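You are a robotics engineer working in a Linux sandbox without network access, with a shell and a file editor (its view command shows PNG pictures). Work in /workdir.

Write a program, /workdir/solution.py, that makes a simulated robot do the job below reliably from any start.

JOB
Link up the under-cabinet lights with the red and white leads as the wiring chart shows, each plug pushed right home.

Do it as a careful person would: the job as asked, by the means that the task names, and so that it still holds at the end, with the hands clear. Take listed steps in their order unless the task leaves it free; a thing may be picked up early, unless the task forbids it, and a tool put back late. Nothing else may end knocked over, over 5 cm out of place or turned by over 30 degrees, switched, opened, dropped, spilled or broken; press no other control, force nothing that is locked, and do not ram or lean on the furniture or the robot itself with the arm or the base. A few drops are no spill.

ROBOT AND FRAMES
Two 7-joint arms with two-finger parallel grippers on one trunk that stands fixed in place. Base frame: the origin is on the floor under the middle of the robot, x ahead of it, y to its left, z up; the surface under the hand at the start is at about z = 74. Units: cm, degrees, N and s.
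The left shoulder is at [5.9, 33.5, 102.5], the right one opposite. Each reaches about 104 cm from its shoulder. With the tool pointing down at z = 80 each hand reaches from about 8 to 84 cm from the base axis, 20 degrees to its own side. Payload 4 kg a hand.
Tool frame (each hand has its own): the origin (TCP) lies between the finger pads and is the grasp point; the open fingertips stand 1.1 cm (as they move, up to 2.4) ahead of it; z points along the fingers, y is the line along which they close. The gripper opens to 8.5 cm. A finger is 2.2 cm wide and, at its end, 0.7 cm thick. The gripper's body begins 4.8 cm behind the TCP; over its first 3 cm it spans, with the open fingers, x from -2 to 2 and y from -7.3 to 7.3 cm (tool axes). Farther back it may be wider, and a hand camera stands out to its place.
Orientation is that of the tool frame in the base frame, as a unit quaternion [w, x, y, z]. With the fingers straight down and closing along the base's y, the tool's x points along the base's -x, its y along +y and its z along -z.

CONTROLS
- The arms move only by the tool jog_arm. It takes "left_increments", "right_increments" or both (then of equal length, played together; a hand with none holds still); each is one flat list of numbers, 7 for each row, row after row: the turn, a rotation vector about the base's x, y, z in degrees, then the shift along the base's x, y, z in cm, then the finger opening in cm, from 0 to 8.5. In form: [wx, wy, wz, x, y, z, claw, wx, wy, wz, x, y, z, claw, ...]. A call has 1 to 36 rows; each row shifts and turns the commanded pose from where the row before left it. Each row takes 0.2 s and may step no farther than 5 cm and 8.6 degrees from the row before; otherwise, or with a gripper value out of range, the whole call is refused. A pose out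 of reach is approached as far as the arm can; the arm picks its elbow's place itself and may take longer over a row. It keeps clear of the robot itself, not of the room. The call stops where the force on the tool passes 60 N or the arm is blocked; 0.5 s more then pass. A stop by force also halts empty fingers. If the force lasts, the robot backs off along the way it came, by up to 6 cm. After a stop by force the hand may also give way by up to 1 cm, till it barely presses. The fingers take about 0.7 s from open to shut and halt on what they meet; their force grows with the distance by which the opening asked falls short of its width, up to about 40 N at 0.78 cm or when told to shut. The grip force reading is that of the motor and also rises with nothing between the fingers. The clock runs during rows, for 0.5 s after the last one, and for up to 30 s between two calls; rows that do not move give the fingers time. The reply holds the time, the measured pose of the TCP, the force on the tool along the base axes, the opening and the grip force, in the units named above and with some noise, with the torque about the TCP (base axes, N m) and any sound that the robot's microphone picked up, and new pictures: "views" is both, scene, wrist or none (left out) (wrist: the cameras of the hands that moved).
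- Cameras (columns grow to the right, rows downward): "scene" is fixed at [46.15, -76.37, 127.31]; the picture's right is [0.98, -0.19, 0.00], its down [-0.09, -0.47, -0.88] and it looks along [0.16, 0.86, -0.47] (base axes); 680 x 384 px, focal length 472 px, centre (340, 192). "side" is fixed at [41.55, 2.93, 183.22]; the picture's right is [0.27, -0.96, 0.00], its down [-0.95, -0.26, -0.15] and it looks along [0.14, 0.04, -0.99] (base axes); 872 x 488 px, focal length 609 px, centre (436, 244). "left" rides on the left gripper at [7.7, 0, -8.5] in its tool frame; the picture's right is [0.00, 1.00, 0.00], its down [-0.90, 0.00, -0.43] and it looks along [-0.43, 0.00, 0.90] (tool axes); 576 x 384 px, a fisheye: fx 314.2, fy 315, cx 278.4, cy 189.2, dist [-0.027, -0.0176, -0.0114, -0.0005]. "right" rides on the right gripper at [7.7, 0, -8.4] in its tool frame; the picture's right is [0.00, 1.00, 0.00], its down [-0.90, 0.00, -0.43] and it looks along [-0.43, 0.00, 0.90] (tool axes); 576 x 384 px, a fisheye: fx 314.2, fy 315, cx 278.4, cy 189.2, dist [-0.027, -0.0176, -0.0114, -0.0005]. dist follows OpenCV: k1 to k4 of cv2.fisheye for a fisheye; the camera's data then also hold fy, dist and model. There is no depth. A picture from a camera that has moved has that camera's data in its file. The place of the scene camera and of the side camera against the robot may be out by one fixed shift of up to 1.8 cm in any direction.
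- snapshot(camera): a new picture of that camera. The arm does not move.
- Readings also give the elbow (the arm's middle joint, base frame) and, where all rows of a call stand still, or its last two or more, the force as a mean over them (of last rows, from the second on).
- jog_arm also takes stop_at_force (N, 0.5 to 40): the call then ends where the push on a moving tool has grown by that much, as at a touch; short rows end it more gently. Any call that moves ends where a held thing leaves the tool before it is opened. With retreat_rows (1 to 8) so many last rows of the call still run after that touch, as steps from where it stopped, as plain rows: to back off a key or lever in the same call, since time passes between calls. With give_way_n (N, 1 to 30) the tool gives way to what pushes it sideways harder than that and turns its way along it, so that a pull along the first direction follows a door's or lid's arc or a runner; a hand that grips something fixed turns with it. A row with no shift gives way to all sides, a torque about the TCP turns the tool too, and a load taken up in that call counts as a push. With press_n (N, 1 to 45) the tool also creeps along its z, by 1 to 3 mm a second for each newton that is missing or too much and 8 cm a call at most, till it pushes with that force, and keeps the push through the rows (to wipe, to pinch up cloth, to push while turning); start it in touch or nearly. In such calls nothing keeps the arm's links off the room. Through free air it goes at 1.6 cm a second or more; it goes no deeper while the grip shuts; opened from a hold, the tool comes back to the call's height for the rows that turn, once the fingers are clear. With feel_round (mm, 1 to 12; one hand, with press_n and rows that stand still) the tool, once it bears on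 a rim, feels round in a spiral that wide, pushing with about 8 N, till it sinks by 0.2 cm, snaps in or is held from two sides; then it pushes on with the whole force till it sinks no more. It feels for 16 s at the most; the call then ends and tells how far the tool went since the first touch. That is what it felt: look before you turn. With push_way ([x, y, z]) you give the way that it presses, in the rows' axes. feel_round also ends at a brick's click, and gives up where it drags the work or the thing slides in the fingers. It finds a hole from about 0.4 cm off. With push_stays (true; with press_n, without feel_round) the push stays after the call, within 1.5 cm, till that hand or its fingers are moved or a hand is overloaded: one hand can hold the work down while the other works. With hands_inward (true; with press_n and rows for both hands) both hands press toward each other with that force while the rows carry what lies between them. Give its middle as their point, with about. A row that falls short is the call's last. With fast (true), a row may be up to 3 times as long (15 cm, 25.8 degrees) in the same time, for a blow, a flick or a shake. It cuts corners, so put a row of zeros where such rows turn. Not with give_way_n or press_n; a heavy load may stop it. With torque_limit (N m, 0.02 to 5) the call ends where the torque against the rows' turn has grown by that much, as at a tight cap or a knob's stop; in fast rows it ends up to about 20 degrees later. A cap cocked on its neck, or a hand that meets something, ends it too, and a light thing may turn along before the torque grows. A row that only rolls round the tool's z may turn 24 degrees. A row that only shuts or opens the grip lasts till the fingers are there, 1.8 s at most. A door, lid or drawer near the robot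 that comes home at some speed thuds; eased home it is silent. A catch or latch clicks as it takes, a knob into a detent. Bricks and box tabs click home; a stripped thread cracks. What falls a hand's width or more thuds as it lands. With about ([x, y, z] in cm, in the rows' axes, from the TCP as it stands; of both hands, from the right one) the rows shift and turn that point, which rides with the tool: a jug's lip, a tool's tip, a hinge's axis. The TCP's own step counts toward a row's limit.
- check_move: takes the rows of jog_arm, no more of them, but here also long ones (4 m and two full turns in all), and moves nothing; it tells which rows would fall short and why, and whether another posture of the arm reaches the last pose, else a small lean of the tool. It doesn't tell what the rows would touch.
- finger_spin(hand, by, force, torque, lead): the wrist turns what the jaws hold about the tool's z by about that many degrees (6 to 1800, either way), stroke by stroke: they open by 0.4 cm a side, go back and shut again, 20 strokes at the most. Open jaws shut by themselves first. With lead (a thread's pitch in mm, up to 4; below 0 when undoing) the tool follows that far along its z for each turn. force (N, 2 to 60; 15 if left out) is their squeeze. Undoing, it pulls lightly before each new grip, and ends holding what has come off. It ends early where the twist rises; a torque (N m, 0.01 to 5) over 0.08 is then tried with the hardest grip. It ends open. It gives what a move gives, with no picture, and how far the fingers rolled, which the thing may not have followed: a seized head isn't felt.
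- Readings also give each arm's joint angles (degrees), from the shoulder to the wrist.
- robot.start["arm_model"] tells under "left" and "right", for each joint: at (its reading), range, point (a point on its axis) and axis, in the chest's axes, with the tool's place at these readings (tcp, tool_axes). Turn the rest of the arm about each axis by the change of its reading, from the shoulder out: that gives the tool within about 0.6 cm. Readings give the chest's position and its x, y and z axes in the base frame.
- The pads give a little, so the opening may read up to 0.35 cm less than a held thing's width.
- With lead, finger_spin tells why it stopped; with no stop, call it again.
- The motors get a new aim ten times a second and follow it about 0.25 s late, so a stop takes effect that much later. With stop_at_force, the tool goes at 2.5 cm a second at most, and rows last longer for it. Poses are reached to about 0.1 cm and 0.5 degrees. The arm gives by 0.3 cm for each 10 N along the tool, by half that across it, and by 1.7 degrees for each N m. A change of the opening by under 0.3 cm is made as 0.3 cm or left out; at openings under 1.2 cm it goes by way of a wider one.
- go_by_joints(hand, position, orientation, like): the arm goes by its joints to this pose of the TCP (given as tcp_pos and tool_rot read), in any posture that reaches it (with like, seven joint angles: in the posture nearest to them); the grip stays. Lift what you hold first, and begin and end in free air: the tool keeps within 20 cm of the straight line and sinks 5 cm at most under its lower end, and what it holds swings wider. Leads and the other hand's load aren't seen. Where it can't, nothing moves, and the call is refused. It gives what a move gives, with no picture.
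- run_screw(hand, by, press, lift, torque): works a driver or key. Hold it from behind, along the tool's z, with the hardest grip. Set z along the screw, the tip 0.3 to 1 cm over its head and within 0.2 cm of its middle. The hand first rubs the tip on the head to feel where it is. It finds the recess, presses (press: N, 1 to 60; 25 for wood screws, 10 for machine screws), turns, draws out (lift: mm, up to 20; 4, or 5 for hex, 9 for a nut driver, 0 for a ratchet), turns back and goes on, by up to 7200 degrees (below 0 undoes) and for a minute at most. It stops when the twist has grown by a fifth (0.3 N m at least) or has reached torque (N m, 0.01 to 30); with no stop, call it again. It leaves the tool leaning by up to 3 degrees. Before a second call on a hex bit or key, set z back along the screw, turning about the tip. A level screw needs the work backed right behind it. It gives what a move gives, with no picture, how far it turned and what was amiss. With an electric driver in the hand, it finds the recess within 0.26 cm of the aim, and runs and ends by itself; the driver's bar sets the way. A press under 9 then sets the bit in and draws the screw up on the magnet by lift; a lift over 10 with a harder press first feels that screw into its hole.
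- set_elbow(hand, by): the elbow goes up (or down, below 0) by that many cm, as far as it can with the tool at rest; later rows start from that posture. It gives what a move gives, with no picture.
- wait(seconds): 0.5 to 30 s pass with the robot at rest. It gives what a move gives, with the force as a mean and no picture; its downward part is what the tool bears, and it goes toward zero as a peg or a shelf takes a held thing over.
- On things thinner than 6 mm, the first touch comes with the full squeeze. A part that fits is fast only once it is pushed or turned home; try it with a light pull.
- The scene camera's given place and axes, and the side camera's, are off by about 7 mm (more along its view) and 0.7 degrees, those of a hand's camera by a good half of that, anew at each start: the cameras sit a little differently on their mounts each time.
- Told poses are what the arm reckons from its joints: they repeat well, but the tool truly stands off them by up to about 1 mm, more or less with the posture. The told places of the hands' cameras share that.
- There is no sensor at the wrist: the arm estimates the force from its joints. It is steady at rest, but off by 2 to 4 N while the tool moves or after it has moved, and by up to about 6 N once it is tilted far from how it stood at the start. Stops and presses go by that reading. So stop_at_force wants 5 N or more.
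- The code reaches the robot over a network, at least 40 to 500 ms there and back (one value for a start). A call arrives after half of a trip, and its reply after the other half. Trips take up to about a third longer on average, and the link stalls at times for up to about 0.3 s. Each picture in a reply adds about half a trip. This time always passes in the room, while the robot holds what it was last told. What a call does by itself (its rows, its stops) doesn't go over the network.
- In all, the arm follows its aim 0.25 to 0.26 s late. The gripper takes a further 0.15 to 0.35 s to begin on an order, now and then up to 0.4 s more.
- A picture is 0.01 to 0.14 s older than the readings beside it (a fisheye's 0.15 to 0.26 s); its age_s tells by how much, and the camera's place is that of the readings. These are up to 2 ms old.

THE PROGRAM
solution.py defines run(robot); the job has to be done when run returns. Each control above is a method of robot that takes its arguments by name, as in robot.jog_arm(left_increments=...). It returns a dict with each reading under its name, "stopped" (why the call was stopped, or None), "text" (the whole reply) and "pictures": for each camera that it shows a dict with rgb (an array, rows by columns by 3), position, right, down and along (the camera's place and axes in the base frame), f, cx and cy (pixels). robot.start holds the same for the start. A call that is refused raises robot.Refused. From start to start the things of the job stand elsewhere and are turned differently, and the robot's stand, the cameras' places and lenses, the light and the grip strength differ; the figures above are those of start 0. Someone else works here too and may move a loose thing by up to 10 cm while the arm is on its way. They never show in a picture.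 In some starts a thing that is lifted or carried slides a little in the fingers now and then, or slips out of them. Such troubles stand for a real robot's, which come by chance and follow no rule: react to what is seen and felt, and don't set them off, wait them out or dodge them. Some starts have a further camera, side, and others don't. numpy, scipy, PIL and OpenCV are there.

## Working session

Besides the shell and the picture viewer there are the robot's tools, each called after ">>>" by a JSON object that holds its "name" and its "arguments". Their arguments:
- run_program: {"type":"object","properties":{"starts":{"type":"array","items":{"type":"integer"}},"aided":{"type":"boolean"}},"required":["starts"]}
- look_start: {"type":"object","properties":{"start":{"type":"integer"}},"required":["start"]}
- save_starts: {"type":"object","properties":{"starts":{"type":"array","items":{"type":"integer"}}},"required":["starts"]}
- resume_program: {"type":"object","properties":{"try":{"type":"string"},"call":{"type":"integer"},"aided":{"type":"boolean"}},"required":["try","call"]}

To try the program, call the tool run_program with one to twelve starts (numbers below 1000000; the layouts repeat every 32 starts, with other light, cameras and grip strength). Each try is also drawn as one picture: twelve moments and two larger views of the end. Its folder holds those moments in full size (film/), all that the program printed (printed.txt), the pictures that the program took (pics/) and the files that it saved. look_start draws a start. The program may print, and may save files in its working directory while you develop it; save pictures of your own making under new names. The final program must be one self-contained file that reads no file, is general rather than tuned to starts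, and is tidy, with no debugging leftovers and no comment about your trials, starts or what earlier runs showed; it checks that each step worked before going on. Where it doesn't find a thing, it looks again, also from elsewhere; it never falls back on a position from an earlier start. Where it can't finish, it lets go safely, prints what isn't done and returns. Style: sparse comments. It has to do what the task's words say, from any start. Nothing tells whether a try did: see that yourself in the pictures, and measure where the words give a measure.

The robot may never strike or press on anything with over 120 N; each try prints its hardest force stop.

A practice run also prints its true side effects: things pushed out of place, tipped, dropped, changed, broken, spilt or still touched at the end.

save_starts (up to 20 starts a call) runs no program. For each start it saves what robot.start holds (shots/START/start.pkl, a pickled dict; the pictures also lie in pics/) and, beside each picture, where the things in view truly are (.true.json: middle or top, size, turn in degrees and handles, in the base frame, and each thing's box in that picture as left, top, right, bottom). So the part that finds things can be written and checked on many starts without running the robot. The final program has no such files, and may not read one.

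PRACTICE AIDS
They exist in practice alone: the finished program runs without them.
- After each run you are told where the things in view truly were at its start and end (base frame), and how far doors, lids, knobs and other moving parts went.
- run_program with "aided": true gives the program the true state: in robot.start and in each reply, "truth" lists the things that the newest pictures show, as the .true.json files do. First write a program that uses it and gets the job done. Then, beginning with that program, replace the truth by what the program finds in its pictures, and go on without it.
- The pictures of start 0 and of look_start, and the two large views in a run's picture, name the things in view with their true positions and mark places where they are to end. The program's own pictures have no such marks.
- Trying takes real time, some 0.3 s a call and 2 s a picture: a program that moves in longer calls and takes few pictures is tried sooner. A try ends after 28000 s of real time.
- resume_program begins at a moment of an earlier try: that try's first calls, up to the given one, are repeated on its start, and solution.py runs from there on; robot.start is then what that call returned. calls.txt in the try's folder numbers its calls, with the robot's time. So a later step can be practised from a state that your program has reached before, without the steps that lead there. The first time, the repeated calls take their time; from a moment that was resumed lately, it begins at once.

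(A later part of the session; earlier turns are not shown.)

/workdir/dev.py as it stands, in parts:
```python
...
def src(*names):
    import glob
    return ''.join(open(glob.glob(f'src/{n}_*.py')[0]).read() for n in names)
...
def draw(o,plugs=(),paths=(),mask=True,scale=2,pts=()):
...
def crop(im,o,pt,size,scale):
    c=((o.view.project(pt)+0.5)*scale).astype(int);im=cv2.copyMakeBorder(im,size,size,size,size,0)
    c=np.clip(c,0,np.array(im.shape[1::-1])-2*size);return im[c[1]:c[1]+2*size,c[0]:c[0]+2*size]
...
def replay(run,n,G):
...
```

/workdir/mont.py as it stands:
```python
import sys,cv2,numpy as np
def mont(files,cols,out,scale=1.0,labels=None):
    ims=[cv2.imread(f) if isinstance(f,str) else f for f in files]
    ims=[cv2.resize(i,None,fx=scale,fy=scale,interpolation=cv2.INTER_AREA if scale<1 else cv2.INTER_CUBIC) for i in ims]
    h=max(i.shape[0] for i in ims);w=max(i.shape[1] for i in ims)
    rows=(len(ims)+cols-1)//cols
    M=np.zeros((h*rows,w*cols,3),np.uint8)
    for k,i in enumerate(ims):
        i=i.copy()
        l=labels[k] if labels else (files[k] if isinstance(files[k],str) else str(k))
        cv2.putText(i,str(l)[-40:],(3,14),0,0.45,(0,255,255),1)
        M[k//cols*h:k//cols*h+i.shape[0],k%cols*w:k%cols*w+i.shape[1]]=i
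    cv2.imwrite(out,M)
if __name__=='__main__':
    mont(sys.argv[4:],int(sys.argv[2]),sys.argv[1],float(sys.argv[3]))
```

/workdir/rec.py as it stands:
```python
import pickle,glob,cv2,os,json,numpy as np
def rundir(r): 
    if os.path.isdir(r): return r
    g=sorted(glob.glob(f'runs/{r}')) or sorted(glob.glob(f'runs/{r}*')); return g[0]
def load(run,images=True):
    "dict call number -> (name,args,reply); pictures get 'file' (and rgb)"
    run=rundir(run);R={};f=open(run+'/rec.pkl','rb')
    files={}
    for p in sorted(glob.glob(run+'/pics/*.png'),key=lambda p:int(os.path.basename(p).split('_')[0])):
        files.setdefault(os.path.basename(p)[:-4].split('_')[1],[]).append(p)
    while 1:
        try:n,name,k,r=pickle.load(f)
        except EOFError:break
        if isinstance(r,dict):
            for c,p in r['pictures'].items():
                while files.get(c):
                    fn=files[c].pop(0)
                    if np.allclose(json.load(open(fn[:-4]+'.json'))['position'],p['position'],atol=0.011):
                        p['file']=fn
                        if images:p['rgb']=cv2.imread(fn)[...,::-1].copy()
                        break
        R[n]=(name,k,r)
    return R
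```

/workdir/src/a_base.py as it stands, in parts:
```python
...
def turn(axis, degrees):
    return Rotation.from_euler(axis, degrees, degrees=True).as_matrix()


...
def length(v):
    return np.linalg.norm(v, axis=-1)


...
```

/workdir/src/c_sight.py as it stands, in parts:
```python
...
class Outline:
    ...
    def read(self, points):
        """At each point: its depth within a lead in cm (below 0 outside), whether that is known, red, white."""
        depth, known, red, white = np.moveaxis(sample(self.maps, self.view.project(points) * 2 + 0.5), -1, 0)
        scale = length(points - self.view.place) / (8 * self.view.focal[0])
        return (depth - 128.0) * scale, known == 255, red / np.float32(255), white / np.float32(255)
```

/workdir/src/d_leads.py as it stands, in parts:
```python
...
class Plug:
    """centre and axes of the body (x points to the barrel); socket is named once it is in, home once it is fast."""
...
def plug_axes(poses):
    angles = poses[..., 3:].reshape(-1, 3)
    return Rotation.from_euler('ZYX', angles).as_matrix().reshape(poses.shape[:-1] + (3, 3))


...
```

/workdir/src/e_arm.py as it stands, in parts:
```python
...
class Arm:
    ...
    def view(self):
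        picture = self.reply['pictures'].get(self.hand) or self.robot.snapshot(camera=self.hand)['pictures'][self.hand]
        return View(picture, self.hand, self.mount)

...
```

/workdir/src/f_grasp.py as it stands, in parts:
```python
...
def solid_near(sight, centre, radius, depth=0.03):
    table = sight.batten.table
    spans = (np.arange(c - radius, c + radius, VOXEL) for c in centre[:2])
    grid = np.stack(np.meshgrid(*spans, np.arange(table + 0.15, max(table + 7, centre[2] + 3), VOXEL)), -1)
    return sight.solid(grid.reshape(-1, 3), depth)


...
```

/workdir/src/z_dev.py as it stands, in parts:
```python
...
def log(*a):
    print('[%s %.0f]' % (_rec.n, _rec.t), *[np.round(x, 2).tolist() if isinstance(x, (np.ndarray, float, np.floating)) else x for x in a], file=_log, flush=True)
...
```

```bash
cd /workdir && sed -n '756,772p;856,894p;1056,1092p' runs/011_start49/log.txt | cut -c1-420
```

```text
[518 1415] right go [55.3, -17.01, 77.11, 62.95, 24.0, 0.0] off [-0.05, -0.02, 0.07, 0.24, 0.22, 0.15] F [-0.7, -2.7, 4.4] w 1.32  
[519 1418] right go [55.17, -19.41, 77.31, 62.95, 24.0, 0.0] off [0.01, 0.01, -0.06, 0.25, 0.12, 0.21] F [-1.4, 2.1, 0.8] w 1.32 {'stop_at_force': 10} 
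[520 1421] right go [67.22, -18.31, 83.8, -0.03, 24.0, 0.0] off [-0.05, 0.02, -0.08, -0.05, 0.37, 0.14] F [-1.6, -1.4, 2.0] w 1.32  
[521 1424] right go [67.81, -18.31, 80.66, -0.03, 24.0, 0.0] off [-0.09, 0.03, -0.09, 0.08, 0.24, 0.22] F [0.5, 0.2, 2.2] w 1.32 {'stop_at_force': 12} 
[522 1426] right go [68.21, -18.31, 80.66, -0.03, 24.0, 0.0] off [0.03, -0.02, -0.06, 0.01, -0.1, -0.11] F [-1.0, -1.7, 0.2] w 1.32  
[523 1428] right go [70.25, -18.33, 80.6, -0.02, 23.9, -0.11] off [-1.69, -0.01, 0.05, 0.0, -0.36, -0.0] F [-2.4, 1.5, 0.9] w 1.32 {'stop_at_force': 9} ['stopped in row 6 (right hand): the force on the tool changed by as much as was asked; the commanded pose now l']
[523 1428] pushed 9 1.07
[524 1445] right go [68.56, -18.34, 80.65, -0.02, 23.54, -0.11] off [0.45, 0.11, 0.49, 0.79, -0.11, 0.42] F [-8.3, 5.4, -0.3] w 1.32 {'press_n': 25, 'feel_round': 6, 'push_way': [0.9999998327945014, -0.0005782827760526126, 0.0]} ['the right tool went since the first touch: [0.35, 0.1, 0.46]']
[524 1445] FELT 0.63
[525 1450] right go [71.74, -18.23, 81.14, 0.77, 23.43, 0.31] off [-1.86, 0.03, -0.11, -0.39, -2.56, -0.15] F [-5.3, -3.2, 2.7] w 1.27 {'stop_at_force': 30} ['stopped in row 20 (right hand): the force on the tool changed by as much as was asked; the commanded pose now ']
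[525 1450] pushed 30 -0.13
[526 1454] right go [72.55, -18.2, 81.03, 0.38, 20.87, 0.16] off [-1.67, 0.0, -0.2, -0.04, -2.22, -0.22] F [-40.0, -8.1, 7.2] w 1.32 {'stop_at_force': 40} ['heard: snap']
[526 1454] pushed 40 -1.03
[527 1457] right go [72.55, -18.2, 81.03, 0.38, 20.87, 0.16] off [-1.69, 0.0, -0.21, -0.27, -1.98, -0.18] F [-2.0, -0.5, 1.3] w 2.28  
[528 1458] right go [71.9, -18.2, 82.92, 0.38, 20.87, 0.16] off [0.1, 0.02, -0.23, -0.09, -0.36, 0.13] F [-1.0, -1.4, -0.4] w 2.28  
[529 1460] right go [70.15, -18.24, 87.61, 0.38, 20.87, 0.16] off [0.11, -0.06, -0.04, 0.04, 0.0, 0.23] F [-1.3, -1.0, -1.1] w 2.28  
[529 1460] SEATED splitter 2 True
[593 1634] right go [66.06, -0.05, 76.75, 2.85, 0.0, 0.0] off [0.0, 0.01, -0.06, -0.1, -0.12, -0.11] F [-1.1, 1.1, 3.3] w 2.04 {'stop_at_force': 10} 
[594 1637] right go [66.06, -0.05, 76.75, 2.85, 0.0, 0.0] off [-0.01, 0.01, -0.05, -0.1, -0.12, -0.11] F [-1.3, 0.9, 3.2] w 1.27  
[595 1641] right go [67.22, -21.91, 85.82, -0.03, 0.0, 0.0] off [-0.18, 1.05, -0.16, 0.83, -0.45, 0.92] F [-0.7, 15.1, -4.6] w 1.27  
[596 1646] right go [69.62, -21.91, 80.3, -0.03, 0.0, 0.0] off [0.12, -0.33, 0.33, -0.2, 0.11, -0.11] F [-3.3, 10.8, 3.3] w 1.27 {'stop_at_force': 12} 
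[597 1647] right go [70.02, -21.91, 80.3, -0.03, 0.0, 0.0] off [-0.07, -0.2, 0.07, -0.43, 0.12, -0.34] F [-3.4, 8.0, 4.1] w 1.27  
[598 1649] right go [72.04, -22.11, 80.37, -0.46, 0.12, -0.34] off [-1.54, 0.25, 0.18, 0.46, -0.46, 0.34] F [-2.3, 3.6, 1.2] w 1.27 {'stop_at_force': 9} ['stopped in row 8 (right hand): the force on the tool changed by as much as was asked; the commanded pose now l']
[598 1649] pushed 9 0.93
[599 1658] right go [70.5, -21.86, 80.55, 0.0, -0.34, 0.0] off [0.88, 0.23, -0.09, -0.99, -9.05, -1.92] F [-3.2, -0.3, -0.3] w 1.27 {'press_n': 25, 'feel_round': 6, 'push_way': [0.9999998327945014, -0.0005782827760526126, 0.0]} ['the right tool went since the first touch: [0.82, 0.22, -0.11]', 'stopped in row 2 (right hand): it sank and bears again, or is held from two sides; the commanded pose is now t']
[599 1658] FELT 0.38
[600 1663] right go [73.86, -21.63, 80.46, -0.99, -9.4, -1.92] off [-2.41, 0.05, 0.05, 0.02, -0.91, -0.01] F [-6.3, -0.5, 0.4] w 1.27 {'stop_at_force': 30} ['stopped in row 10 (right hand): the force on the tool changed by as much as was asked; the commanded pose now ']
[600 1663] pushed 30 0.34
[601 1667] right go [74.59, -21.58, 80.51, -0.98, -10.31, -1.93] off [-3.09, 0.03, 0.03, 0.07, -1.5, -0.47] F [-31.0, -2.3, 8.1] w 1.27 {'stop_at_force': 40} ['right hand out of reach, approached as far as the arm can: row 13 (row 13: joint 4 at its end (1 is at the sho']
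[601 1667] pushed 40 0.34
[602 1669] right go [74.59, -21.58, 80.51, -0.98, -10.31, -1.93] off [-2.71, -0.21, -0.12, 0.61, -0.93, -0.18] F [-29.7, -3.0, 8.5] w 2.24  
[603 1671] right go [74.98, -21.51, 82.47, -0.98, -10.31, -1.93] off [-3.1, -0.3, -2.05, 0.62, -1.05, -0.29] F [-24.9, -1.8, 1.8] w 2.24  ['right hand out of reach, approached as far as the arm can: row 3 (row 3: joint 4 at its end (1 is at the shoul']
[604 1672] right go [75.96, -21.33, 87.37, -0.98, -10.31, -1.93] off [-4.1, -0.6, -6.87, 0.53, -1.04, -0.53] F [-18.8, -2.4, -1.6] w 2.24  ['right hand out of reach, approached as far as the arm can: row 1 (row 1: joint 4 at its end (1 is at the shoul']
[604 1672] SEATED splitter IN False
[604 1672] STEP 
[604 1672] PRESS splitter IN
[605 1674] right go [72.36, -34.92, 87.96, -0.03, 3.12, 0.0] off [0.7, 13.21, -3.64, -1.1, -11.14, -1.92] F [-1.7, 1.1, 1.7] w 8.48  ['right hand out of reach, approached as far as the arm can: row 1 (row 1: joint 4 at its end (1 is at the shoul']
[606 1678] right go [68.9, -24.91, 89.58, -0.03, 13.61, 0.0] off [0.03, 0.02, 0.01, 0.07, -0.06, 0.34] F [-0.5, -1.3, -1.1] w 8.48  
[607 1680] right go [72.37, -21.92, 87.96, -0.03, 3.12, 0.0] off [0.0, 0.02, -0.0, 0.15, 0.09, -0.0] F [-1.7, -0.8, -0.2] w 8.48  
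[608 1682] right go [72.37, -16.92, 87.96, -0.03, 3.12, 0.0] off [-0.03, -0.04, -0.03, 0.15, 0.09, -0.0] F [-2.3, -0.1, 2.5] w 8.48  
[609 1684] right go [72.38, -8.92, 87.96, -0.03, 3.12, 0.0] off [0.01, 0.05, 0.01, 0.04, -0.14, 0.34] F [-1.5, 0.6, -0.8] w 8.48  
[609 1684] SIGHT 5 
[609 1684] found [('w', 67.88, -22.42, 0.97, -29.77, 0.25)] gone 0 loose 4 
[610 1684] TAKE right [71.12, -21.91, 80.18, -0.03, 7.0, 0.0] open 2.0 cost 0.94 lean 7 flip 0 
[611 1687] right go [70.27, -21.91, 87.13, -0.03, 7.0, 0.0] off [0.01, 0.08, 0.02, -0.19, -0.0, 0.13] F [-0.6, -0.3, 0.3] w 2.04  
[612 1688] right go [70.45, -21.91, 85.64, -0.03, 7.0, 0.0] off [-0.02, -0.05, 0.08, -0.19, -0.0, 0.13] F [-1.1, 2.4, 1.5] w 2.04  
[613 1691] right go [71.12, -21.91, 80.18, -0.03, 7.0, 0.0] off [0.07, -0.01, 0.23, -0.18, 0.11, 0.24] F [-0.2, -0.1, 6.3] w 2.04 {'stop_at_force': 10} 
[614 1694] right go [71.12, -21.91, 80.18, -0.03, 7.0, 0.0] off [0.07, 0.06, 0.29, -0.06, 0.22, 0.35] F [-1.9, 1.2, 5.6] w 1.44  
[615 1697] right go [73.15, -21.92, 80.18, -0.03, 7.0, 0.0] off [-1.68, 0.11, 0.25, 0.16, -1.84, 0.22] F [-3.7, 0.8, 5.3] w 1.36 {'stop_at_force': 30} ['stopped in row 13 (right hand): the force on the tool changed by as much as was asked; the commanded pose now ']
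[615 1697] pushed 30 -0.28
[616 1702] right go [73.99, -21.81, 80.43, 0.12, 5.16, 0.22] off [-2.35, 0.07, 0.1, -0.01, -3.9, -0.34] F [-31.3, -0.6, 13.2] w 1.36 {'stop_at_force': 40} 
[616 1702] pushed 40 -0.31
[617 1704] right go [73.99, -21.81, 80.43, 0.12, 5.16, 0.22] off [-2.35, 0.03, -0.11, 0.1, -3.9, -0.57] F [-29.2, 1.6, 11.6] w 2.37  
[618 1705] right go [73.94, -21.8, 82.43, 0.12, 5.16, 0.22] off [-2.28, 0.01, -2.09, 0.1, -4.47, -0.45] F [-29.1, 0.8, -1.7] w 2.28  
[619 1708] right go [73.88, -21.78, 87.43, 0.12, 5.16, 0.22] off [-2.21, 0.03, -6.76, -0.01, -6.42, -0.57] F [-0.6, 1.8, 1.3] w 2.28  ['stopped in row 5 (right hand): the arm was blocked (hand on something outside); the commanded pose is now the ']
[619 1708] STEP 
[733 1988] right go [60.23, -39.05, 76.77, 28.14, 7.0, 0.0] off [0.0, 0.0, 0.08, 0.32, 0.4, 0.25] F [-2.1, -0.6, 2.8] w 1.32  
[734 1992] right go [67.21, -29.11, 84.68, -0.03, 7.0, 0.0] off [-0.03, -0.03, 0.05, 0.28, 0.22, 0.21] F [-1.3, -0.5, -1.4] w 1.27  
[735 1995] right go [69.02, -29.11, 80.32, -0.03, 7.0, 0.0] off [0.01, 0.01, 0.01, 0.28, 0.22, 0.21] F [-2.2, 0.8, 2.3] w 1.27 {'stop_at_force': 12} 
[736 1997] right go [69.42, -29.11, 80.32, -0.03, 7.0, 0.0] off [0.0, -0.01, 0.03, 0.28, 0.22, 0.21] F [-1.0, -0.9, -1.2] w 1.27  
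[737 1999] right go [71.44, -29.12, 80.32, -0.03, 7.0, 0.0] off [-1.51, 0.11, -0.02, 0.53, -0.0, 0.54] F [-1.0, 2.1, 2.7] w 1.27 {'stop_at_force': 9} ['stopped in row 6 (right hand): the force on the tool changed by as much as was asked; the commanded pose now l']
[737 1999] pushed 9 0.89
[738 2006] right go [69.93, -29.01, 80.3, 0.49, 7.0, 0.54] off [0.88, 0.02, 0.36, -0.17, -8.83, 0.49] F [-2.3, -0.4, 1.0] w 1.27 {'press_n': 25, 'feel_round': 6, 'push_way': [0.9999998327945014, -0.0005782827760526126, 0.0]} ['the right tool went since the first touch: [0.65, -0.02, 0.36]', 'stopped in row 2 (right hand): it sank and bears again, or is held from two sides; the commanded pose is now t']
[738 2006] FELT 0.34
[739 2009] right go [73.25, -28.99, 80.66, 0.33, -1.83, 1.04] off [-2.41, 0.01, 0.04, 0.23, -0.92, -0.56] F [-4.4, 0.5, 1.5] w 1.27 {'stop_at_force': 30} ['stopped in row 10 (right hand): the force on the tool changed by as much as was asked; the commanded pose now ']
[739 2009] pushed 30 0.34
[740 2015] right go [73.98, -28.98, 80.7, 0.56, -2.75, 0.47] off [-2.92, -0.01, 0.04, 0.34, -4.13, -0.19] F [-34.4, 5.8, 7.6] w 1.27 {'stop_at_force': 40} 
[740 2015] pushed 40 0.28
[741 2017] right go [73.98, -28.98, 80.7, 0.56, -2.75, 0.47] off [-2.21, 0.26, -0.08, -0.01, -2.87, 0.01] F [-35.3, 5.1, 8.0] w 2.24  
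[742 2018] right go [74.18, -29.0, 82.69, 0.56, -2.75, 0.47] off [-2.39, 0.28, -2.04, -0.03, -3.67, 0.36] F [-34.8, 2.9, 0.2] w 2.24  
[743 2020] right go [74.74, -29.06, 87.66, 0.56, -2.75, 0.47] off [-2.84, 0.32, -6.68, -0.44, -6.54, 0.92] F [-3.9, 0.5, 2.9] w 2.28  ['stopped in row 5 (right hand): the arm was blocked (hand on something outside); the commanded pose is now the ']
[743 2020] SEATED splitter 4 False
[743 2020] STEP 
[743 2020] PRESS splitter 4
[744 2023] right go [72.37, -16.12, 87.96, -0.03, 3.12, 0.0] off [-0.03, -0.0, -0.3, 0.37, -0.26, -0.12] F [0.0, 0.4, 0.7] w 8.53  
[745 2025] right go [72.37, -24.12, 87.96, -0.03, 3.12, 0.0] off [0.01, -0.04, 0.03, -0.08, 0.2, 0.12] F [-0.2, 0.7, 0.0] w 8.53  
[746 2028] right go [72.36, -29.12, 87.96, -0.03, 3.12, 0.0] off [0.03, -0.01, 0.03, -0.19, 0.2, 0.12] F [0.5, 0.6, 0.7] w 8.53  
[747 2030] right go [68.89, -32.11, 89.58, -0.03, 13.61, 0.0] off [0.02, -0.03, 0.01, -0.18, 0.17, 0.14] F [-0.4, 1.3, 0.6] w 8.53  
[748 2032] right go [72.36, -42.12, 87.96, -0.03, 3.12, 0.0] off [0.05, -0.02, -0.02, -0.19, 0.2, 0.12] F [1.3, 1.0, -0.6] w 8.53  
[748 2032] SIGHT 5 
[748 2032] found [] gone 0 loose 0 
[749 2032] TAKE right [70.76, -29.11, 80.2, -0.03, 0.0, 0.0] open 2.6 cost 0.11 lean 0 flip 0 
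[750 2035] right go [70.76, -29.11, 87.2, -0.03, 0.0, 0.0] off [-0.04, 0.0, 0.02, -0.31, 0.0, -0.34] F [-0.7, 0.5, 0.1] w 2.65  
[751 2036] right go [70.76, -29.11, 85.7, -0.03, 0.0, 0.0] off [-0.04, 0.04, 0.04, -0.31, 0.0, -0.34] F [-1.5, -1.7, 0.1] w 2.65  
[752 2040] right go [70.76, -29.11, 80.2, -0.03, 0.0, 0.0] off [-0.06, 0.01, -0.02, -0.31, 0.0, -0.34] F [-1.0, 1.4, 1.4] w 2.65 {'stop_at_force': 10} 
[753 2042] right go [70.76, -29.11, 80.2, -0.03, 0.0, 0.0] off [-0.06, 0.14, -0.01, 0.15, 0.0, 0.11] F [0.4, 3.2, 0.2] w 1.27  
[754 2045] right go [73.28, -29.12, 80.2, -0.03, 0.0, 0.0] off [-2.07, 0.17, 0.01, 0.26, -0.69, -0.11] F [-3.9, -0.1, 1.5] w 1.27 {'stop_at_force': 30} ['heard: snap', 'stopped in row 12 (right hand): the force on the tool changed by as much as was asked; the commanded pose now ']
[754 2045] pushed 30 -0.07
[755 2047] right go [71.21, -28.95, 80.21, 0.23, -0.69, -0.11] off [0.05, -0.08, 0.01, -0.46, 0.8, 0.11] F [-3.3, 0.3, 1.6] w 2.28  
[756 2048] right go [71.21, -28.95, 82.21, 0.23, -0.69, -0.11] off [0.08, -0.18, 0.03, -0.46, 0.92, 0.11] F [-0.4, 1.2, -0.2] w 2.28  
[757 2050] right go [71.19, -28.95, 87.21, 0.23, -0.69, -0.11] off [0.05, -0.11, 0.05, -0.46, 0.92, 0.11] F [-2.8, -0.4, 0.0] w 2.28  
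[757 2050] STEP 
[758 2053] right go [50.0, -45.0, 95.03, 0.0, 0.0, 0.0] off [-0.03, -0.05, -0.04, -0.11, -0.0, 0.0] F [-2.1, 0.2, 2.0] w 2.28  
```

```bash
cd /workdir && cat > t8.py <<'E'
import re,glob,numpy as np
rows=[]
for d in sorted(glob.glob('runs/01[01]_*')):
    L=open(d+'/log.txt').read().split('\n')
    for i,l in enumerate(L):
        if "'stop_at_force': 12" in l and i+3<len(L) and 'pushed' in L[i+3]:
            F=lambda l:np.array(eval(re.search(r' F (\[.*?\])',l).group(1)))
            O=lambda l:np.array(eval(re.search(r' off (\[.*?\])',l).group(1)))[:3]
            rows.append((np.linalg.norm(F(L[i-1])),np.linalg.norm(F(l)),np.linalg.norm(F(L[i+1])),np.linalg.norm(O(L[i-1])),d[5:],l.split()[0]))
a=np.array([r[:4] for r in rows]);print(len(a),np.percentile(a,[50,90,99,100],axis=0).round(2))
for r in sorted(rows,reverse=True)[:6]:print(np.round(r[:4],2),r[4:])
E
python t8.py; sed -n '/^\[21[2-9]\|^\[2[2-9][0-9]\|^\[[34][0-9][0-9]\|^\[5[01][0-9]/p' runs/011_start49/log.txt | grep -v ' go \| trace\|SIGHT\|STEP' | cut -c1-330
```

```text
140 [[ 1.74  1.65  1.63  0.09]
 [ 3.07  2.92  2.77  0.14]
 [ 4.23  4.26  4.74  0.18]
 [15.8  11.77  9.61  1.08]]
[15.8  11.77  9.61  1.08] ('011_start49', '[596')
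[4.24 4.5  5.06 0.06] ('011_start41', '[190')
[4.21 1.34 1.24 0.12] ('011_start41', '[54')
[4.02 2.22 1.36 0.09] ('011_start40', '[160')
[3.79 3.73 4.22 0.09] ('011_start47', '[450')
[3.73 1.58 1.97 0.09] ('011_start47', '[196')
[212 576] SEATED light B True
[224 606] found [('w', 62.54, -25.24, 0.65, -16.75, 0.18), ('w', 61.59, -26.94, 0.65, -41.63, 0.13), ('w', 60.9, -32.77, 0.65, -15.55, 0.04), ('w', 60.63, -38.81, 0.65, 32.05, 0.07), ('w', 63.11, -42.89, 0.65, 30.58, 0.21)] gone 1 loose 7 
[224 606] pairs [(61.6, -26.9, 1, 26), (60.9, -32.8, 0, 26), (62.5, -25.2, 5, 26), (60.6, -38.8, 4, 99), (63.1, -42.9, 3, 99), (71.4, -8.3, 2, 26)]
[229 623] found [('w', 62.56, -25.24, 0.65, -16.34, 0.15), ('w', 61.64, -26.96, 0.65, -41.22, 0.09)] gone 0 loose 7 
[229 623] CONNECT splitter 2 [62.56, -25.24, 74.68] -16.34 -0.0 best 11.29
[241 654] found [('w', 62.57, -25.25, 0.65, -17.77, 0.31), ('w', 61.6, -26.93, 0.65, -41.19, 0.09), ('w', 60.92, -32.79, 0.65, -11.43, 0.05), ('w', 60.66, -38.76, 0.65, 28.93, 0.06), ('w', 63.08, -42.93, 0.65, 27.41, 0.22)] gone 0 loose 7 
[241 654] pairs [(61.6, -26.9, 1, 26), (60.9, -32.8, 0, 26), (62.6, -25.2, 5, 26), (60.7, -38.8, 4, 99), (63.1, -42.9, 3, 99), (71.4, -8.3, 2, 26)]
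[242 654] DRAG [62.57, -25.25, 74.68] [-1.35, 5.19, -0.0] 5.3
[242 654] TAKE right [57.48, -23.87, 76.51, -23.42, 0.0, 0.0] open 2.0 cost 0.2 lean 0 flip 0 
[262 713] found [('w', 61.96, -19.51, 0.65, -72.15, 0.07), ('w', 60.76, -32.23, 0.65, -48.95, 0.06), ('w', 60.68, -38.79, 0.65, 32.19, 0.08), ('w', 63.1, -42.95, 0.65, 34.08, 0.19)] gone 3 loose 6 TALLY
[287 778] found [('r', 65.21, 4.75, 0.65, 7.73, 0.11), ('r', 65.91, 0.0, 0.65, 10.51, 0.12), ('w', 61.98, -19.53, 0.65, -71.53, 0.09), ('w', 60.77, -32.24, 0.65, -49.63, 0.05), ('w', 60.64, -38.79, 0.65, 28.51, 0.07), ('w', 63.1, -42.97, 0.65, 33.49, 0.18)] gone 0 loose 6 TALLY
[312 843] found [('r', 65.21, 4.74, 0.65, 8.41, 0.1), ('r', 65.9, -0.03, 0.65, 7.86, 0.17), ('w', 61.96, -19.5, 0.65, -71.7, 0.08), ('w', 60.74, -32.23, 0.65, -49.0, 0.07), ('w', 60.65, -38.76, 0.65, 29.15, 0.05), ('w', 63.09, -42.94, 0.65, 31.73, 0.23)] gone 0 loose 6 TALLY
[312 843] pairs [(65.2, 4.7, 1, 99), (65.9, -0.0, 0, 99)]
[312 843] pairs [(60.7, -32.2, None, 14), (62.0, -19.5, 4, 14), (60.7, -38.8, 3, 69), (63.1, -42.9, 2, 69), (71.4, -8.3, 1, 14)]
[317 865] found [('w', 63.74, -18.58, 0.65, -40.32, 0.22), ('w', 61.99, -19.54, 0.65, -71.42, 0.07)] gone 0 loose 7 
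[317 865] CONNECT splitter 2 [61.99, -19.54, 74.68] -71.42 0.0 best 7.3
[329 896] found [('w', 61.95, -19.52, 0.89, -72.79, 0.07), ('w', 60.76, -32.23, 0.65, -49.33, 0.06), ('w', 60.69, -38.8, 0.65, 31.8, 0.07), ('w', 63.11, -42.94, 0.65, 32.9, 0.18)] gone 0 loose 7 
[329 896] pairs [(63.7, -18.6, 1, 12), (60.8, -32.2, 0, 12), (62.0, -19.5, 5, 12), (60.7, -38.8, 4, 99), (63.1, -42.9, 3, 99), (71.4, -8.3, 2, 12)]
[330 896] DRAG [61.95, -19.52, 74.92] [-5.24, 0.96, -0.0] 4.3
[330 896] TAKE right [60.5, -15.5, 76.92, -52.43, 0.0, 0.0] open 2.0 cost 0.15 lean 0 flip 0 
[350 953] found [('w', 56.91, -18.36, 0.65, -1.88, 0.22), ('w', 56.06, -20.38, 0.65, -42.93, 0.1), ('w', 58.85, -30.58, 0.65, -29.2, 0.06), ('w', 60.64, -38.8, 0.65, 32.24, 0.07), ('w', 63.1, -42.94, 0.65, 31.33, 0.28)] gone 3 loose 7 
[350 953] pairs [(56.1, -20.4, 1, 24), (58.9, -30.6, 0, 24), (56.9, -18.4, 5, 24), (60.6, -38.8, 4, 99), (63.1, -42.9, 3, 99), (71.4, -8.3, 2, 24)]
[355 969] found [('w', 56.93, -18.41, 0.65, -2.62, 0.13), ('w', 56.08, -20.39, 0.65, -43.56, 0.08)] gone 0 loose 7 
[355 969] CONNECT splitter 2 [56.93, -18.41, 74.68] -2.62 -0.0 best 2.76
[367 1000] found [('w', 56.88, -18.34, 0.65, -1.37, 0.16), ('w', 56.06, -20.35, 0.65, -42.5, 0.1), ('w', 58.78, -30.56, 0.65, -28.91, 0.06), ('w', 60.66, -38.8, 0.65, 32.86, 0.09), ('w', 63.07, -42.96, 0.65, 31.8, 0.13)] gone 0 loose 7 
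[367 1000] pairs [(56.1, -20.4, 1, 27), (58.8, -30.6, 0, 27), (56.9, -18.3, 5, 27), (60.7, -38.8, 4, 99), (63.1, -43.0, 3, 99), (71.4, -8.3, 2, 27)]
[368 1000] DRAG [56.88, -18.34, 74.68] [-6.17, -3.21, -0.0] 9.3
[368 1000] TAKE right [49.23, -14.9, 76.82, -84.68, 0.0, 0.0] open 2.0 cost 0.42 lean 0 flip 0 
[388 1060] found [('w', 54.4, -21.47, 0.65, 13.03, 0.15), ('w', 55.26, -23.59, 0.88, -19.92, 0.1), ('w', 57.64, -29.98, 0.65, -12.45, 0.06), ('w', 60.68, -38.8, 0.65, 32.03, 0.09), ('w', 63.11, -42.95, 0.65, 32.86, 0.17)] gone 3 loose 7 
[388 1060] pairs [(55.3, -23.6, 1, 18), (57.6, -30.0, 0, 18), (54.4, -21.5, 5, 18), (60.7, -38.8, 4, 99), (63.1, -42.9, 3, 99), (71.4, -8.3, 2, 18)]
[393 1076] found [('w', 54.43, -21.52, 0.65, 14.12, 0.12), ('w', 55.28, -23.64, 0.65, -24.72, 0.08)] gone 0 loose 7 
[393 1076] CONNECT splitter 2 [54.43, -21.52, 74.68] 14.12 0.0 best 5.88
[405 1107] found [('w', 54.37, -21.47, 0.65, 13.26, 0.12), ('w', 55.22, -23.58, 0.87, -25.06, 0.1), ('w', 57.68, -30.0, 0.65, -13.01, 0.07), ('w', 60.64, -38.8, 0.65, 32.4, 0.07), ('w', 63.09, -42.93, 0.65, 31.43, 0.22)] gone 0 loose 7 
[405 1107] pairs [(55.2, -23.6, 1, 29), (57.7, -30.0, 0, 29), (54.4, -21.5, 5, 29), (60.6, -38.8, 4, 99), (63.1, -42.9, 3, 99), (71.4, -8.3, 2, 29)]
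[406 1107] DRAG [54.37, -21.47, 74.68] [-5.15, 4.42, -0.0] 9.3
[406 1107] TAKE right [46.02, -20.21, 76.58, -69.43, 0.0, 0.0] open 2.0 cost 0.42 lean 0 flip 0 
[426 1166] found [('w', 54.43, -11.56, 0.65, 48.87, 0.1), ('w', 56.61, -12.42, 1.07, 10.55, 0.09), ('w', 56.89, -29.49, 0.65, -25.09, 0.06), ('w', 60.67, -38.75, 0.65, 29.29, 0.06), ('w', 63.15, -42.89, 0.65, 31.58, 0.17)] gone 2 loose 7 
[426 1166] pairs [(56.6, -12.4, 1, 17), (56.9, -29.5, 0, 17), (54.4, -11.6, 5, 17), (60.7, -38.8, 4, 74), (63.1, -42.9, 3, 74), (71.4, -8.3, 2, 17)]
[431 1182] found [('w', 54.46, -11.61, 0.65, 46.25, 0.07), ('w', 56.61, -12.48, 0.92, 13.43, 0.13)] gone 0 loose 7 
[431 1182] CONNECT splitter 2 [54.46, -11.61, 74.68] 46.25 0.0 best 3.22
[432 1182] TAKE right [52.93, -12.63, 77.11, 22.25, 24.0, 0.0] open 3.1 cost 3.22 lean 24 flip 0 
[437 1196] MISSED
[450 1228] found [('w', 54.42, -10.6, 0.65, 48.12, 0.11), ('w', 56.69, -11.62, 1.03, 8.01, 0.09), ('w', 56.89, -29.48, 0.65, -25.19, 0.06), ('w', 60.68, -38.76, 0.65, 28.55, 0.06), ('w', 63.13, -42.91, 0.65, 28.98, 0.12)] gone 2 loose 7 
[450 1228] pairs [(56.7, -11.6, 1, 28), (56.9, -29.5, 0, 28), (54.4, -10.6, 5, 28), (60.7, -38.8, 4, 79), (63.1, -42.9, 3, 79), (71.4, -8.3, 2, 28)]
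[455 1245] found [('w', 54.45, -10.61, 0.65, 48.13, 0.05), ('w', 56.74, -11.66, 0.92, 10.13, 0.14)] gone 0 loose 7 
[455 1245] CONNECT splitter 2 [54.45, -10.61, 74.68] 48.13 0.0 best 3.48
[456 1245] TAKE right [52.95, -11.69, 77.11, 24.13, 24.0, 0.0] open 3.1 cost 3.48 lean 24 flip 0 slide
[457 1249] NOT THERE
[469 1280] found [('w', 54.46, -10.57, 0.65, 50.52, 0.06), ('w', 56.7, -11.62, 1.02, 6.66, 0.11), ('w', 56.92, -29.46, 0.65, -29.53, 0.07), ('w', 60.69, -38.79, 0.65, 31.79, 0.07), ('w', 63.1, -42.94, 0.65, 28.71, 0.2)] gone 0 loose 7 
[469 1280] pairs [(56.7, -11.6, 1, 29), (56.9, -29.5, 0, 29), (54.5, -10.6, 5, 29), (60.7, -38.8, 4, 79), (63.1, -42.9, 3, 79), (71.4, -8.3, 2, 29)]
[474 1297] found [('w', 54.44, -10.61, 0.65, 48.46, 0.06), ('w', 56.7, -11.68, 0.94, 5.08, 0.09)] gone 0 loose 7 
[474 1297] CONNECT splitter 2 [54.44, -10.61, 74.68] 48.46 0.0 best None
[486 1328] found [('w', 54.44, -10.58, 0.65, 49.44, 0.1), ('w', 56.7, -11.6, 1.06, 5.85, 0.1), ('w', 56.91, -29.45, 0.65, -29.27, 0.07), ('w', 60.68, -38.81, 0.65, 32.62, 0.08), ('w', 63.14, -42.9, 0.65, 28.27, 0.19)] gone 0 loose 7 
[486 1328] pairs [(56.7, -11.6, 1, 28), (56.9, -29.4, 0, 28), (54.4, -10.6, 5, 28), (60.7, -38.8, 4, 79), (63.1, -42.9, 3, 79), (71.4, -8.3, 2, 28)]
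[487 1328] DRAG [54.44, -10.58, 74.68] [-2.22, -7.98, -0.0] 12.3
[487 1328] TAKE right [44.44, -16.21, 76.5, 21.09, 0.0, 0.0] open 2.0 cost 0.6 lean 0 flip 0 
[508 1389] found [('w', 55.79, -15.18, 0.65, 90.27, 0.05), ('w', 56.95, -20.1, 0.65, 42.15, 0.04), ('w', 63.47, -28.37, 0.65, 29.62, 0.04), ('w', 60.71, -38.79, 0.65, 32.08, 0.08), ('w', 63.13, -42.91, 0.65, 29.51, 0.14)] gone 3 loose 7 
[508 1389] pairs [(55.8, -15.2, 5, 45), (63.5, -28.4, 2, 45), (57.0, -20.1, 1, 45), (60.7, -38.8, 4, 81), (63.1, -42.9, 3, 81), (71.4, -8.3, 0, 45)]
[513 1404] found [('w', 55.8, -15.24, 0.65, 86.95, 0.07), ('w', 56.94, -20.12, 0.65, 39.13, 0.04)] gone 0 loose 7 
[513 1404] CONNECT splitter 2 [55.8, -15.24, 74.68] 86.95 0.0 best 0.18
[514 1404] TAKE right [55.3, -17.01, 77.11, 62.95, 24.0, 0.0] open 3.1 cost 1.15 lean 24 flip 0 slide
```

```bash
cd /workdir && cat > t9.py <<'E'
import sys
from dev import *
exec(src('a','b','c','d','e','f','g'))
run=sys.argv[1];ims=[]
for a in sys.argv[2:]:
    n,x,y=a.split(',');S,b,loose,seated=replay(run,int(n),globals());pt=np.array([float(x),float(y),74.6])
    O=sorted(S.outlines,key=lambda o:length(o.view.place[:2]-pt[:2]+[3,0]))
    for o in O[:2]: ims.append(crop(draw(o,mask=False,scale=2),o,pt,170,2))
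mont(ims,4,'v/a.png',1.0,[str(i) for i in range(len(ims))])
E
python t9.py 011_start49 229,61,-25 317,62,-19 355,56,-19 393,54,-22 431,54,-12 513,55,-17
```

```text
(no output)
```

View /workdir/v/a.png

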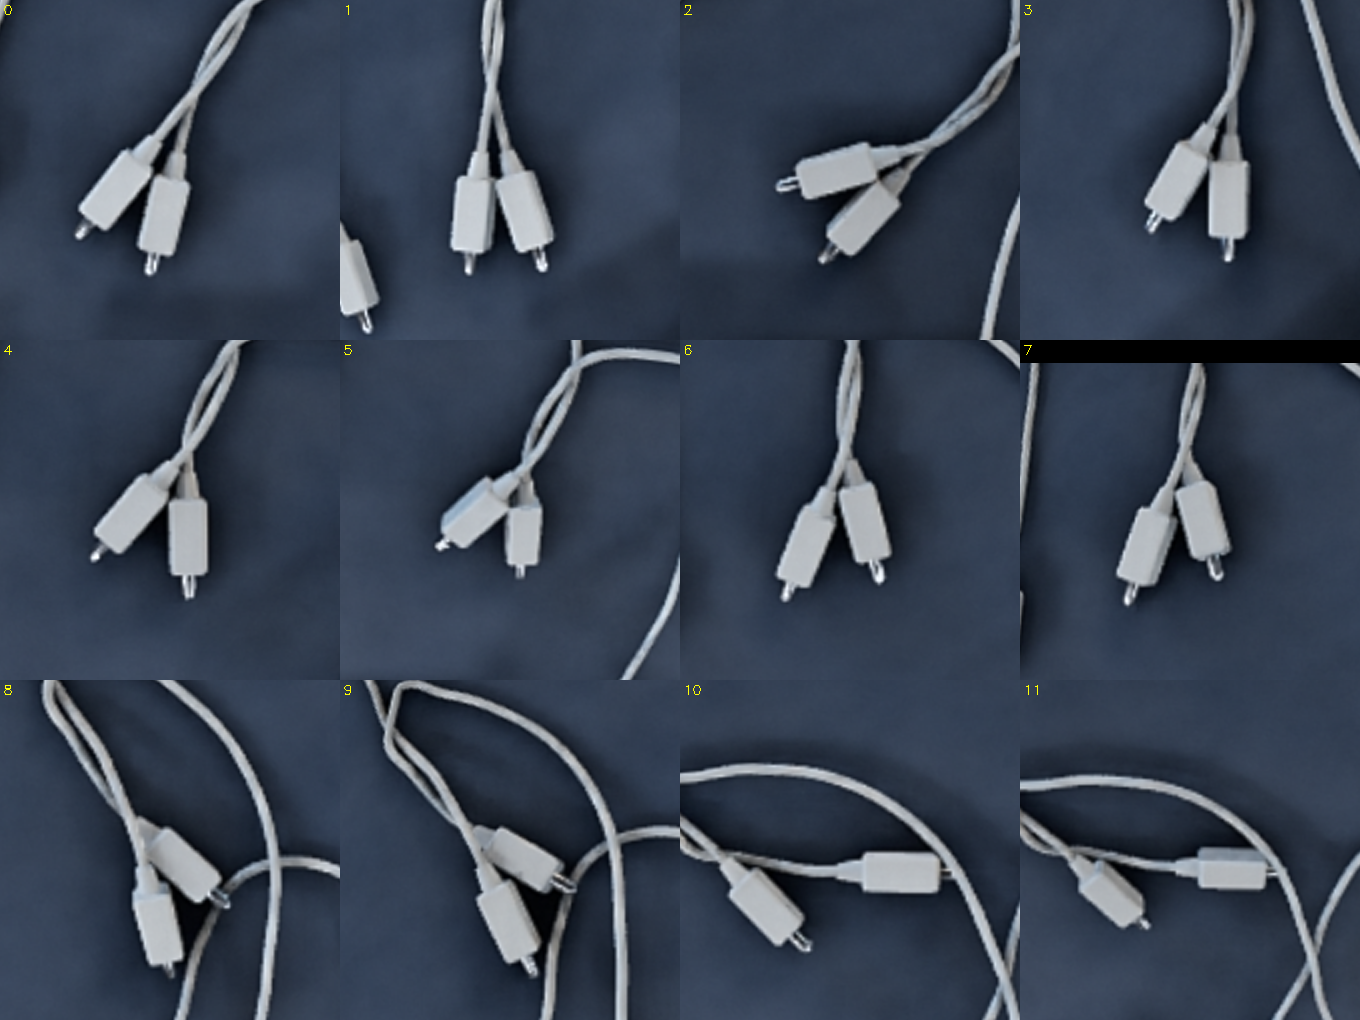

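```bash
cd /workdir && cp -r src old/src011 && cat > t10.py <<'E'
import sys,re
from dev import *
exec(src('a','b','c','d','e','f','g'))
out=[]
for run in sys.argv[1:]:
    L=open(f'runs/{run}/log.txt').read().split('\n')
    for l in L:
        m=re.match(r'\[(\d+) \d+\] CONNECT (.*?) (\[.*?\]) (\S+) (\S+) best (\S+)',l)
        if not m: continue
        n=int(m.group(1));S,b,loose,seated=replay(run,n,globals())
        c=np.array(eval(m.group(3)));p=Plug('x',c,plug_axes(np.r_[c,np.radians(float(m.group(4))),-np.radians(float(m.group(5))),0]))
        o=solid_near(S,c,4.0);ahead,beside,over=((o-c)@turn('z',p.yaw)).T
        body=(np.abs(ahead)<1.5)&(np.abs(beside)<0.9);barrel=(ahead>1.5)&(ahead<3.0)&(np.abs(beside)<0.9);tail=(ahead<-1.5)&(ahead>-3)&(np.abs(beside)<0.9)
        print(run,n,m.group(6),'body',[(body&(over>h)).sum().item() for h in (1.3,1.6,1.9,2.4)],'barrel',[(barrel&(over>h)).sum().item() for h in (0.6,1.0,1.5)],'tail',[(tail&(over>h)).sum().item() for h in (1.0,1.5,2)],c[:2].tolist(),flush=True)
E
(python t10.py 011_start49 011_start38 011_start40 011_start41 011_start44 > v/cov1.txt & python t10.py 011_start47 011_start48 010_start33 010_start34 010_start36 > v/cov2.txt; wait); cat v/cov1.txt v/cov2.txt | wc -l; cat v/cov1.txt v/cov2.txt | grep -v 'body \[[0-9]*, [0-9]*, 0, 0\] barrel \[0, 0, 0\]'
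```

```text
156
011_start49 82 0.0 body [146, 71, 24, 0] barrel [0, 0, 0] tail [0, 0, 0] [67.71, 17.12]
011_start49 151 0.0 body [177, 68, 20, 0] barrel [0, 0, 0] tail [2, 0, 0] [65.1, -10.99]
011_start49 229 11.29 body [145, 67, 42, 9] barrel [0, 0, 0] tail [5, 1, 1] [62.56, -25.24]
011_start49 317 7.3 body [531, 374, 254, 98] barrel [0, 0, 0] tail [47, 17, 5] [61.99, -19.54]
011_start49 355 2.76 body [175, 93, 55, 3] barrel [0, 0, 0] tail [21, 9, 0] [56.93, -18.41]
011_start49 393 5.88 body [213, 111, 50, 3] barrel [0, 0, 0] tail [7, 0, 0] [54.43, -21.52]
011_start49 431 3.22 body [308, 162, 67, 10] barrel [0, 0, 0] tail [69, 8, 0] [54.46, -11.61]
011_start49 455 3.48 body [294, 164, 77, 14] barrel [31, 8, 0] tail [61, 4, 0] [54.45, -10.61]
011_start49 474 None body [317, 177, 84, 20] barrel [34, 11, 0] tail [63, 5, 0] [54.44, -10.61]
011_start49 513 0.18 body [189, 72, 11, 0] barrel [66, 31, 26] tail [0, 0, 0] [55.8, -15.24]
011_start49 588 0.91 body [309, 208, 174, 153] barrel [49, 49, 49] tail [3, 1, 1] [66.06, -0.05]
011_start49 651 9.32 body [701, 560, 468, 363] barrel [0, 0, 0] tail [118, 110, 105] [67.87, -22.07]
011_start49 683 0.0 body [113, 17, 0, 0] barrel [13, 5, 0] tail [0, 0, 0] [59.47, -20.01]
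011_start49 702 0.0 body [397, 235, 122, 15] barrel [0, 0, 0] tail [6, 0, 0] [63.21, -42.9]
011_start38 148 0.0 body [135, 39, 3, 0] barrel [0, 0, 0] tail [0, 0, 0] [58.98, 17.19]
011_start38 174 0.0 body [156, 51, 5, 0] barrel [0, 0, 0] tail [0, 0, 0] [53.77, 13.9]
011_start38 243 0.0 body [174, 81, 34, 0] barrel [0, 0, 0] tail [8, 0, 0] [64.58, 10.26]
011_start38 269 4.65 body [82, 29, 29, 29] barrel [61, 61, 61] tail [0, 0, 0] [65.31, 5.47]
011_start38 345 0.0 body [136, 40, 4, 0] barrel [0, 0, 0] tail [1, 0, 0] [58.27, -27.69]
011_start40 48 0.0 body [158, 49, 3, 0] barrel [0, 0, 0] tail [0, 0, 0] [59.26, -4.51]
011_start40 81 0.0 body [147, 45, 6, 0] barrel [0, 0, 0] tail [0, 0, 0] [59.4, -9.08]
011_start40 100 0.0 body [361, 197, 90, 5] barrel [0, 0, 0] tail [2, 0, 0] [63.2, 13.77]
011_start40 135 0.0 body [248, 114, 39, 0] barrel [0, 0, 0] tail [13, 0, 0] [62.4, 15.8]
011_start40 224 0.0 body [222, 102, 36, 0] barrel [1, 0, 0] tail [2, 0, 0] [56.75, 39.63]
011_start41 155 0.0 body [217, 93, 24, 0] barrel [0, 0, 0] tail [2, 0, 0] [65.3, 44.65]
011_start41 183 0.0 body [167, 53, 3, 0] barrel [0, 0, 0] tail [0, 0, 0] [68.09, 48.37]
011_start41 203 4.47 body [45, 6, 6, 6] barrel [0, 0, 0] tail [0, 0, 0] [65.06, 2.31]
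011_start41 255 0.0 body [64, 11, 2, 1] barrel [0, 0, 0] tail [5, 0, 0] [65.69, -10.95]
011_start41 285 0.0 body [133, 83, 75, 73] barrel [0, 0, 0] tail [3, 3, 3] [63.48, -6.68]
011_start44 82 0.0 body [213, 96, 32, 0] barrel [0, 0, 0] tail [0, 0, 0] [63.76, -9.96]
011_start44 180 0.0 body [158, 56, 10, 0] barrel [0, 0, 0] tail [5, 0, 0] [57.87, -16.02]
011_start44 199 0.0 body [82, 17, 10, 0] barrel [0, 0, 0] tail [0, 0, 0] [68.08, 17.9]
011_start44 228 0.1 body [46, 0, 0, 0] barrel [1, 1, 1] tail [0, 0, 0] [67.76, 13.09]
011_start44 291 0.15 body [211, 84, 19, 0] barrel [0, 0, 0] tail [6, 0, 0] [65.66, 42.58]
011_start44 318 4.53 body [291, 147, 54, 0] barrel [0, 0, 0] tail [28, 3, 0] [67.86, 38.11]
011_start47 144 0.0 body [18, 0, 0, 0] barrel [1, 0, 0] tail [0, 0, 0] [64.71, 21.69]
011_start47 189 0.0 body [82, 19, 2, 0] barrel [0, 0, 0] tail [0, 0, 0] [64.95, -21.88]
011_start47 217 0.0 body [67, 14, 1, 0] barrel [1, 0, 0] tail [0, 0, 0] [64.27, -17.63]
011_start47 312 3.07 body [510, 369, 246, 103] barrel [151, 151, 151] tail [3, 0, 0] [66.4, 14.57]
011_start47 443 0.03 body [97, 27, 0, 0] barrel [6, 3, 0] tail [1, 0, 0] [53.18, -21.19]
011_start48 47 0.0 body [166, 66, 13, 0] barrel [0, 0, 0] tail [1, 0, 0] [66.76, 43.39]
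011_start48 75 0.0 body [251, 124, 47, 1] barrel [0, 0, 0] tail [73, 31, 7] [66.94, 39.21]
011_start48 127 0.03 body [151, 59, 16, 0] barrel [2, 0, 0] tail [8, 2, 2] [56.32, 4.83]
011_start48 179 0.19 body [399, 264, 152, 45] barrel [0, 0, 0] tail [195, 132, 59] [63.38, 6.39]
011_start48 244 0.0 body [20, 3, 1, 0] barrel [0, 0, 0] tail [9, 3, 0] [67.35, 14.93]
011_start48 276 0.86 body [225, 140, 97, 38] barrel [0, 0, 0] tail [3, 0, 0] [66.94, 14.05]
011_start48 365 0.0 body [130, 34, 2, 0] barrel [0, 0, 0] tail [0, 0, 0] [51.0, -25.51]
010_start33 75 0.0 body [200, 75, 11, 0] barrel [0, 0, 0] tail [1, 0, 0] [66.18, 37.21]
010_start33 178 0.0 body [150, 55, 19, 0] barrel [0, 0, 0] tail [1, 0, 0] [65.82, -13.07]
010_start33 197 0.0 body [137, 56, 14, 0] barrel [0, 0, 0] tail [0, 0, 0] [67.93, 15.84]
010_start33 223 2.19 body [54, 0, 0, 0] barrel [199, 199, 199] tail [0, 0, 0] [67.31, 11.06]
010_start33 253 0.4 body [206, 122, 88, 23] barrel [35, 35, 35] tail [18, 2, 0] [63.14, 9.5]
010_start33 298 0.37 body [310, 163, 81, 14] barrel [104, 95, 23] tail [6, 0, 0] [58.95, 27.13]
010_start33 344 0.0 body [135, 40, 3, 0] barrel [0, 0, 0] tail [0, 0, 0] [57.34, -22.73]
010_start34 197 0.0 body [314, 168, 73, 11] barrel [3, 0, 0] tail [4, 0, 0] [65.01, -39.95]
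010_start34 243 0.0 body [124, 32, 1, 1] barrel [0, 0, 0] tail [5, 0, 0] [61.73, 8.42]
010_start34 362 0.0 body [174, 76, 24, 0] barrel [0, 0, 0] tail [1, 0, 0] [54.8, -23.51]
010_start36 76 0.0 body [195, 71, 11, 0] barrel [0, 0, 0] tail [8, 0, 0] [66.77, 36.46]
010_start36 123 0.0 body [140, 44, 4, 0] barrel [1, 0, 0] tail [6, 0, 0] [58.46, 44.59]
010_start36 223 0.14 body [154, 51, 5, 0] barrel [0, 0, 0] tail [0, 0, 0] [59.61, 13.27]
010_start36 241 0.01 body [87, 13, 6, 0] barrel [0, 0, 0] tail [16, 6, 1] [65.06, 11.94]
010_start36 275 0.06 body [332, 257, 229, 169] barrel [134, 134, 134] tail [74, 74, 74] [67.25, 6.98]
010_start36 322 0.0 body [140, 44, 5, 0] barrel [0, 0, 0] tail [0, 0, 0] [60.67, -18.56]
```

```bash
cd /workdir && cat > t9.py <<'E'
import sys
from dev import *
exec(src('a','b','c','d','e','f','g'))
ims=[];ls=[]
for a in sys.argv[2:]:
    run,n,x,y=a.split(',');S,b,loose,seated=replay(run,int(n),globals());pt=np.array([float(x),float(y),74.6])
    O=sorted(S.outlines,key=lambda o:length(o.view.place[:2]-pt[:2]+[2,0]))
    for o in O[:int(sys.argv[1])]: ims.append(crop(draw(o,mask=False,scale=2,pts=[pt]),o,pt,170,2));ls.append(run[4:]+' '+n)
mont(ims,4,'v/a.png',1.0,ls)
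E
python t9.py 2 011_start41,285,63.48,-6.68 010_start36,275,67.25,6.98 011_start49,588,66.06,-0.05 011_start48,179,63.38,6.39 011_start48,276,66.94,14.05 010_start33,253,63.14,9.5; grep -A3 '^\[285.*CONNECT' runs/011_start41/log.txt | cut -c1-200; grep -A3 '^\[275.*CONNECT' runs/010_start36/log.txt | cut -c1-200
```

```text
[285 790] CONNECT splitter 3 [63.48, -6.68, 74.67] 29.21 0.0 best 0.0
[286 790] TAKE right [62.96, -6.97, 76.76, 29.21, 7.0, 0.0] open 2.6 cost 0.0 lean 7 flip 0 
[287 794] right go [62.21, -7.38, 83.71, 29.21, 7.0, 0.0] off [0.04, -0.01, -0.03, -0.09, -0.05, -0.15] F [0.5, 0.6, -1.8] w 2.56  
[288 795] right go [62.37, -7.29, 82.22, 29.21, 7.0, 0.0] off [-0.0, 0.0, 0.05, -0.09, -0.05, -0.15] F [-0.2, 0.3, -1.6] w 2.56  
[275 667] CONNECT splitter 1 [67.25, 6.98, 74.63] 19.15 0.0 best 0.06
[276 667] TAKE left [66.38, 6.68, 76.81, 19.15, 15.0, 0.0] open 2.6 cost 0.06 lean 15 flip 0 slide
[277 671] left go [64.67, 6.08, 83.57, 19.15, 15.0, 0.0] off [-0.01, 0.01, 0.06, 0.09, -0.23, -0.17] F [0.6, 0.2, -0.1] w 2.57  
[278 671] left go [65.03, 6.21, 82.12, 19.15, 15.0, 0.0] off [-0.0, -0.04, -0.07, 0.0, 0.25, -0.13] F [-0.2, 0.6, -0.6] w 2.57  
```

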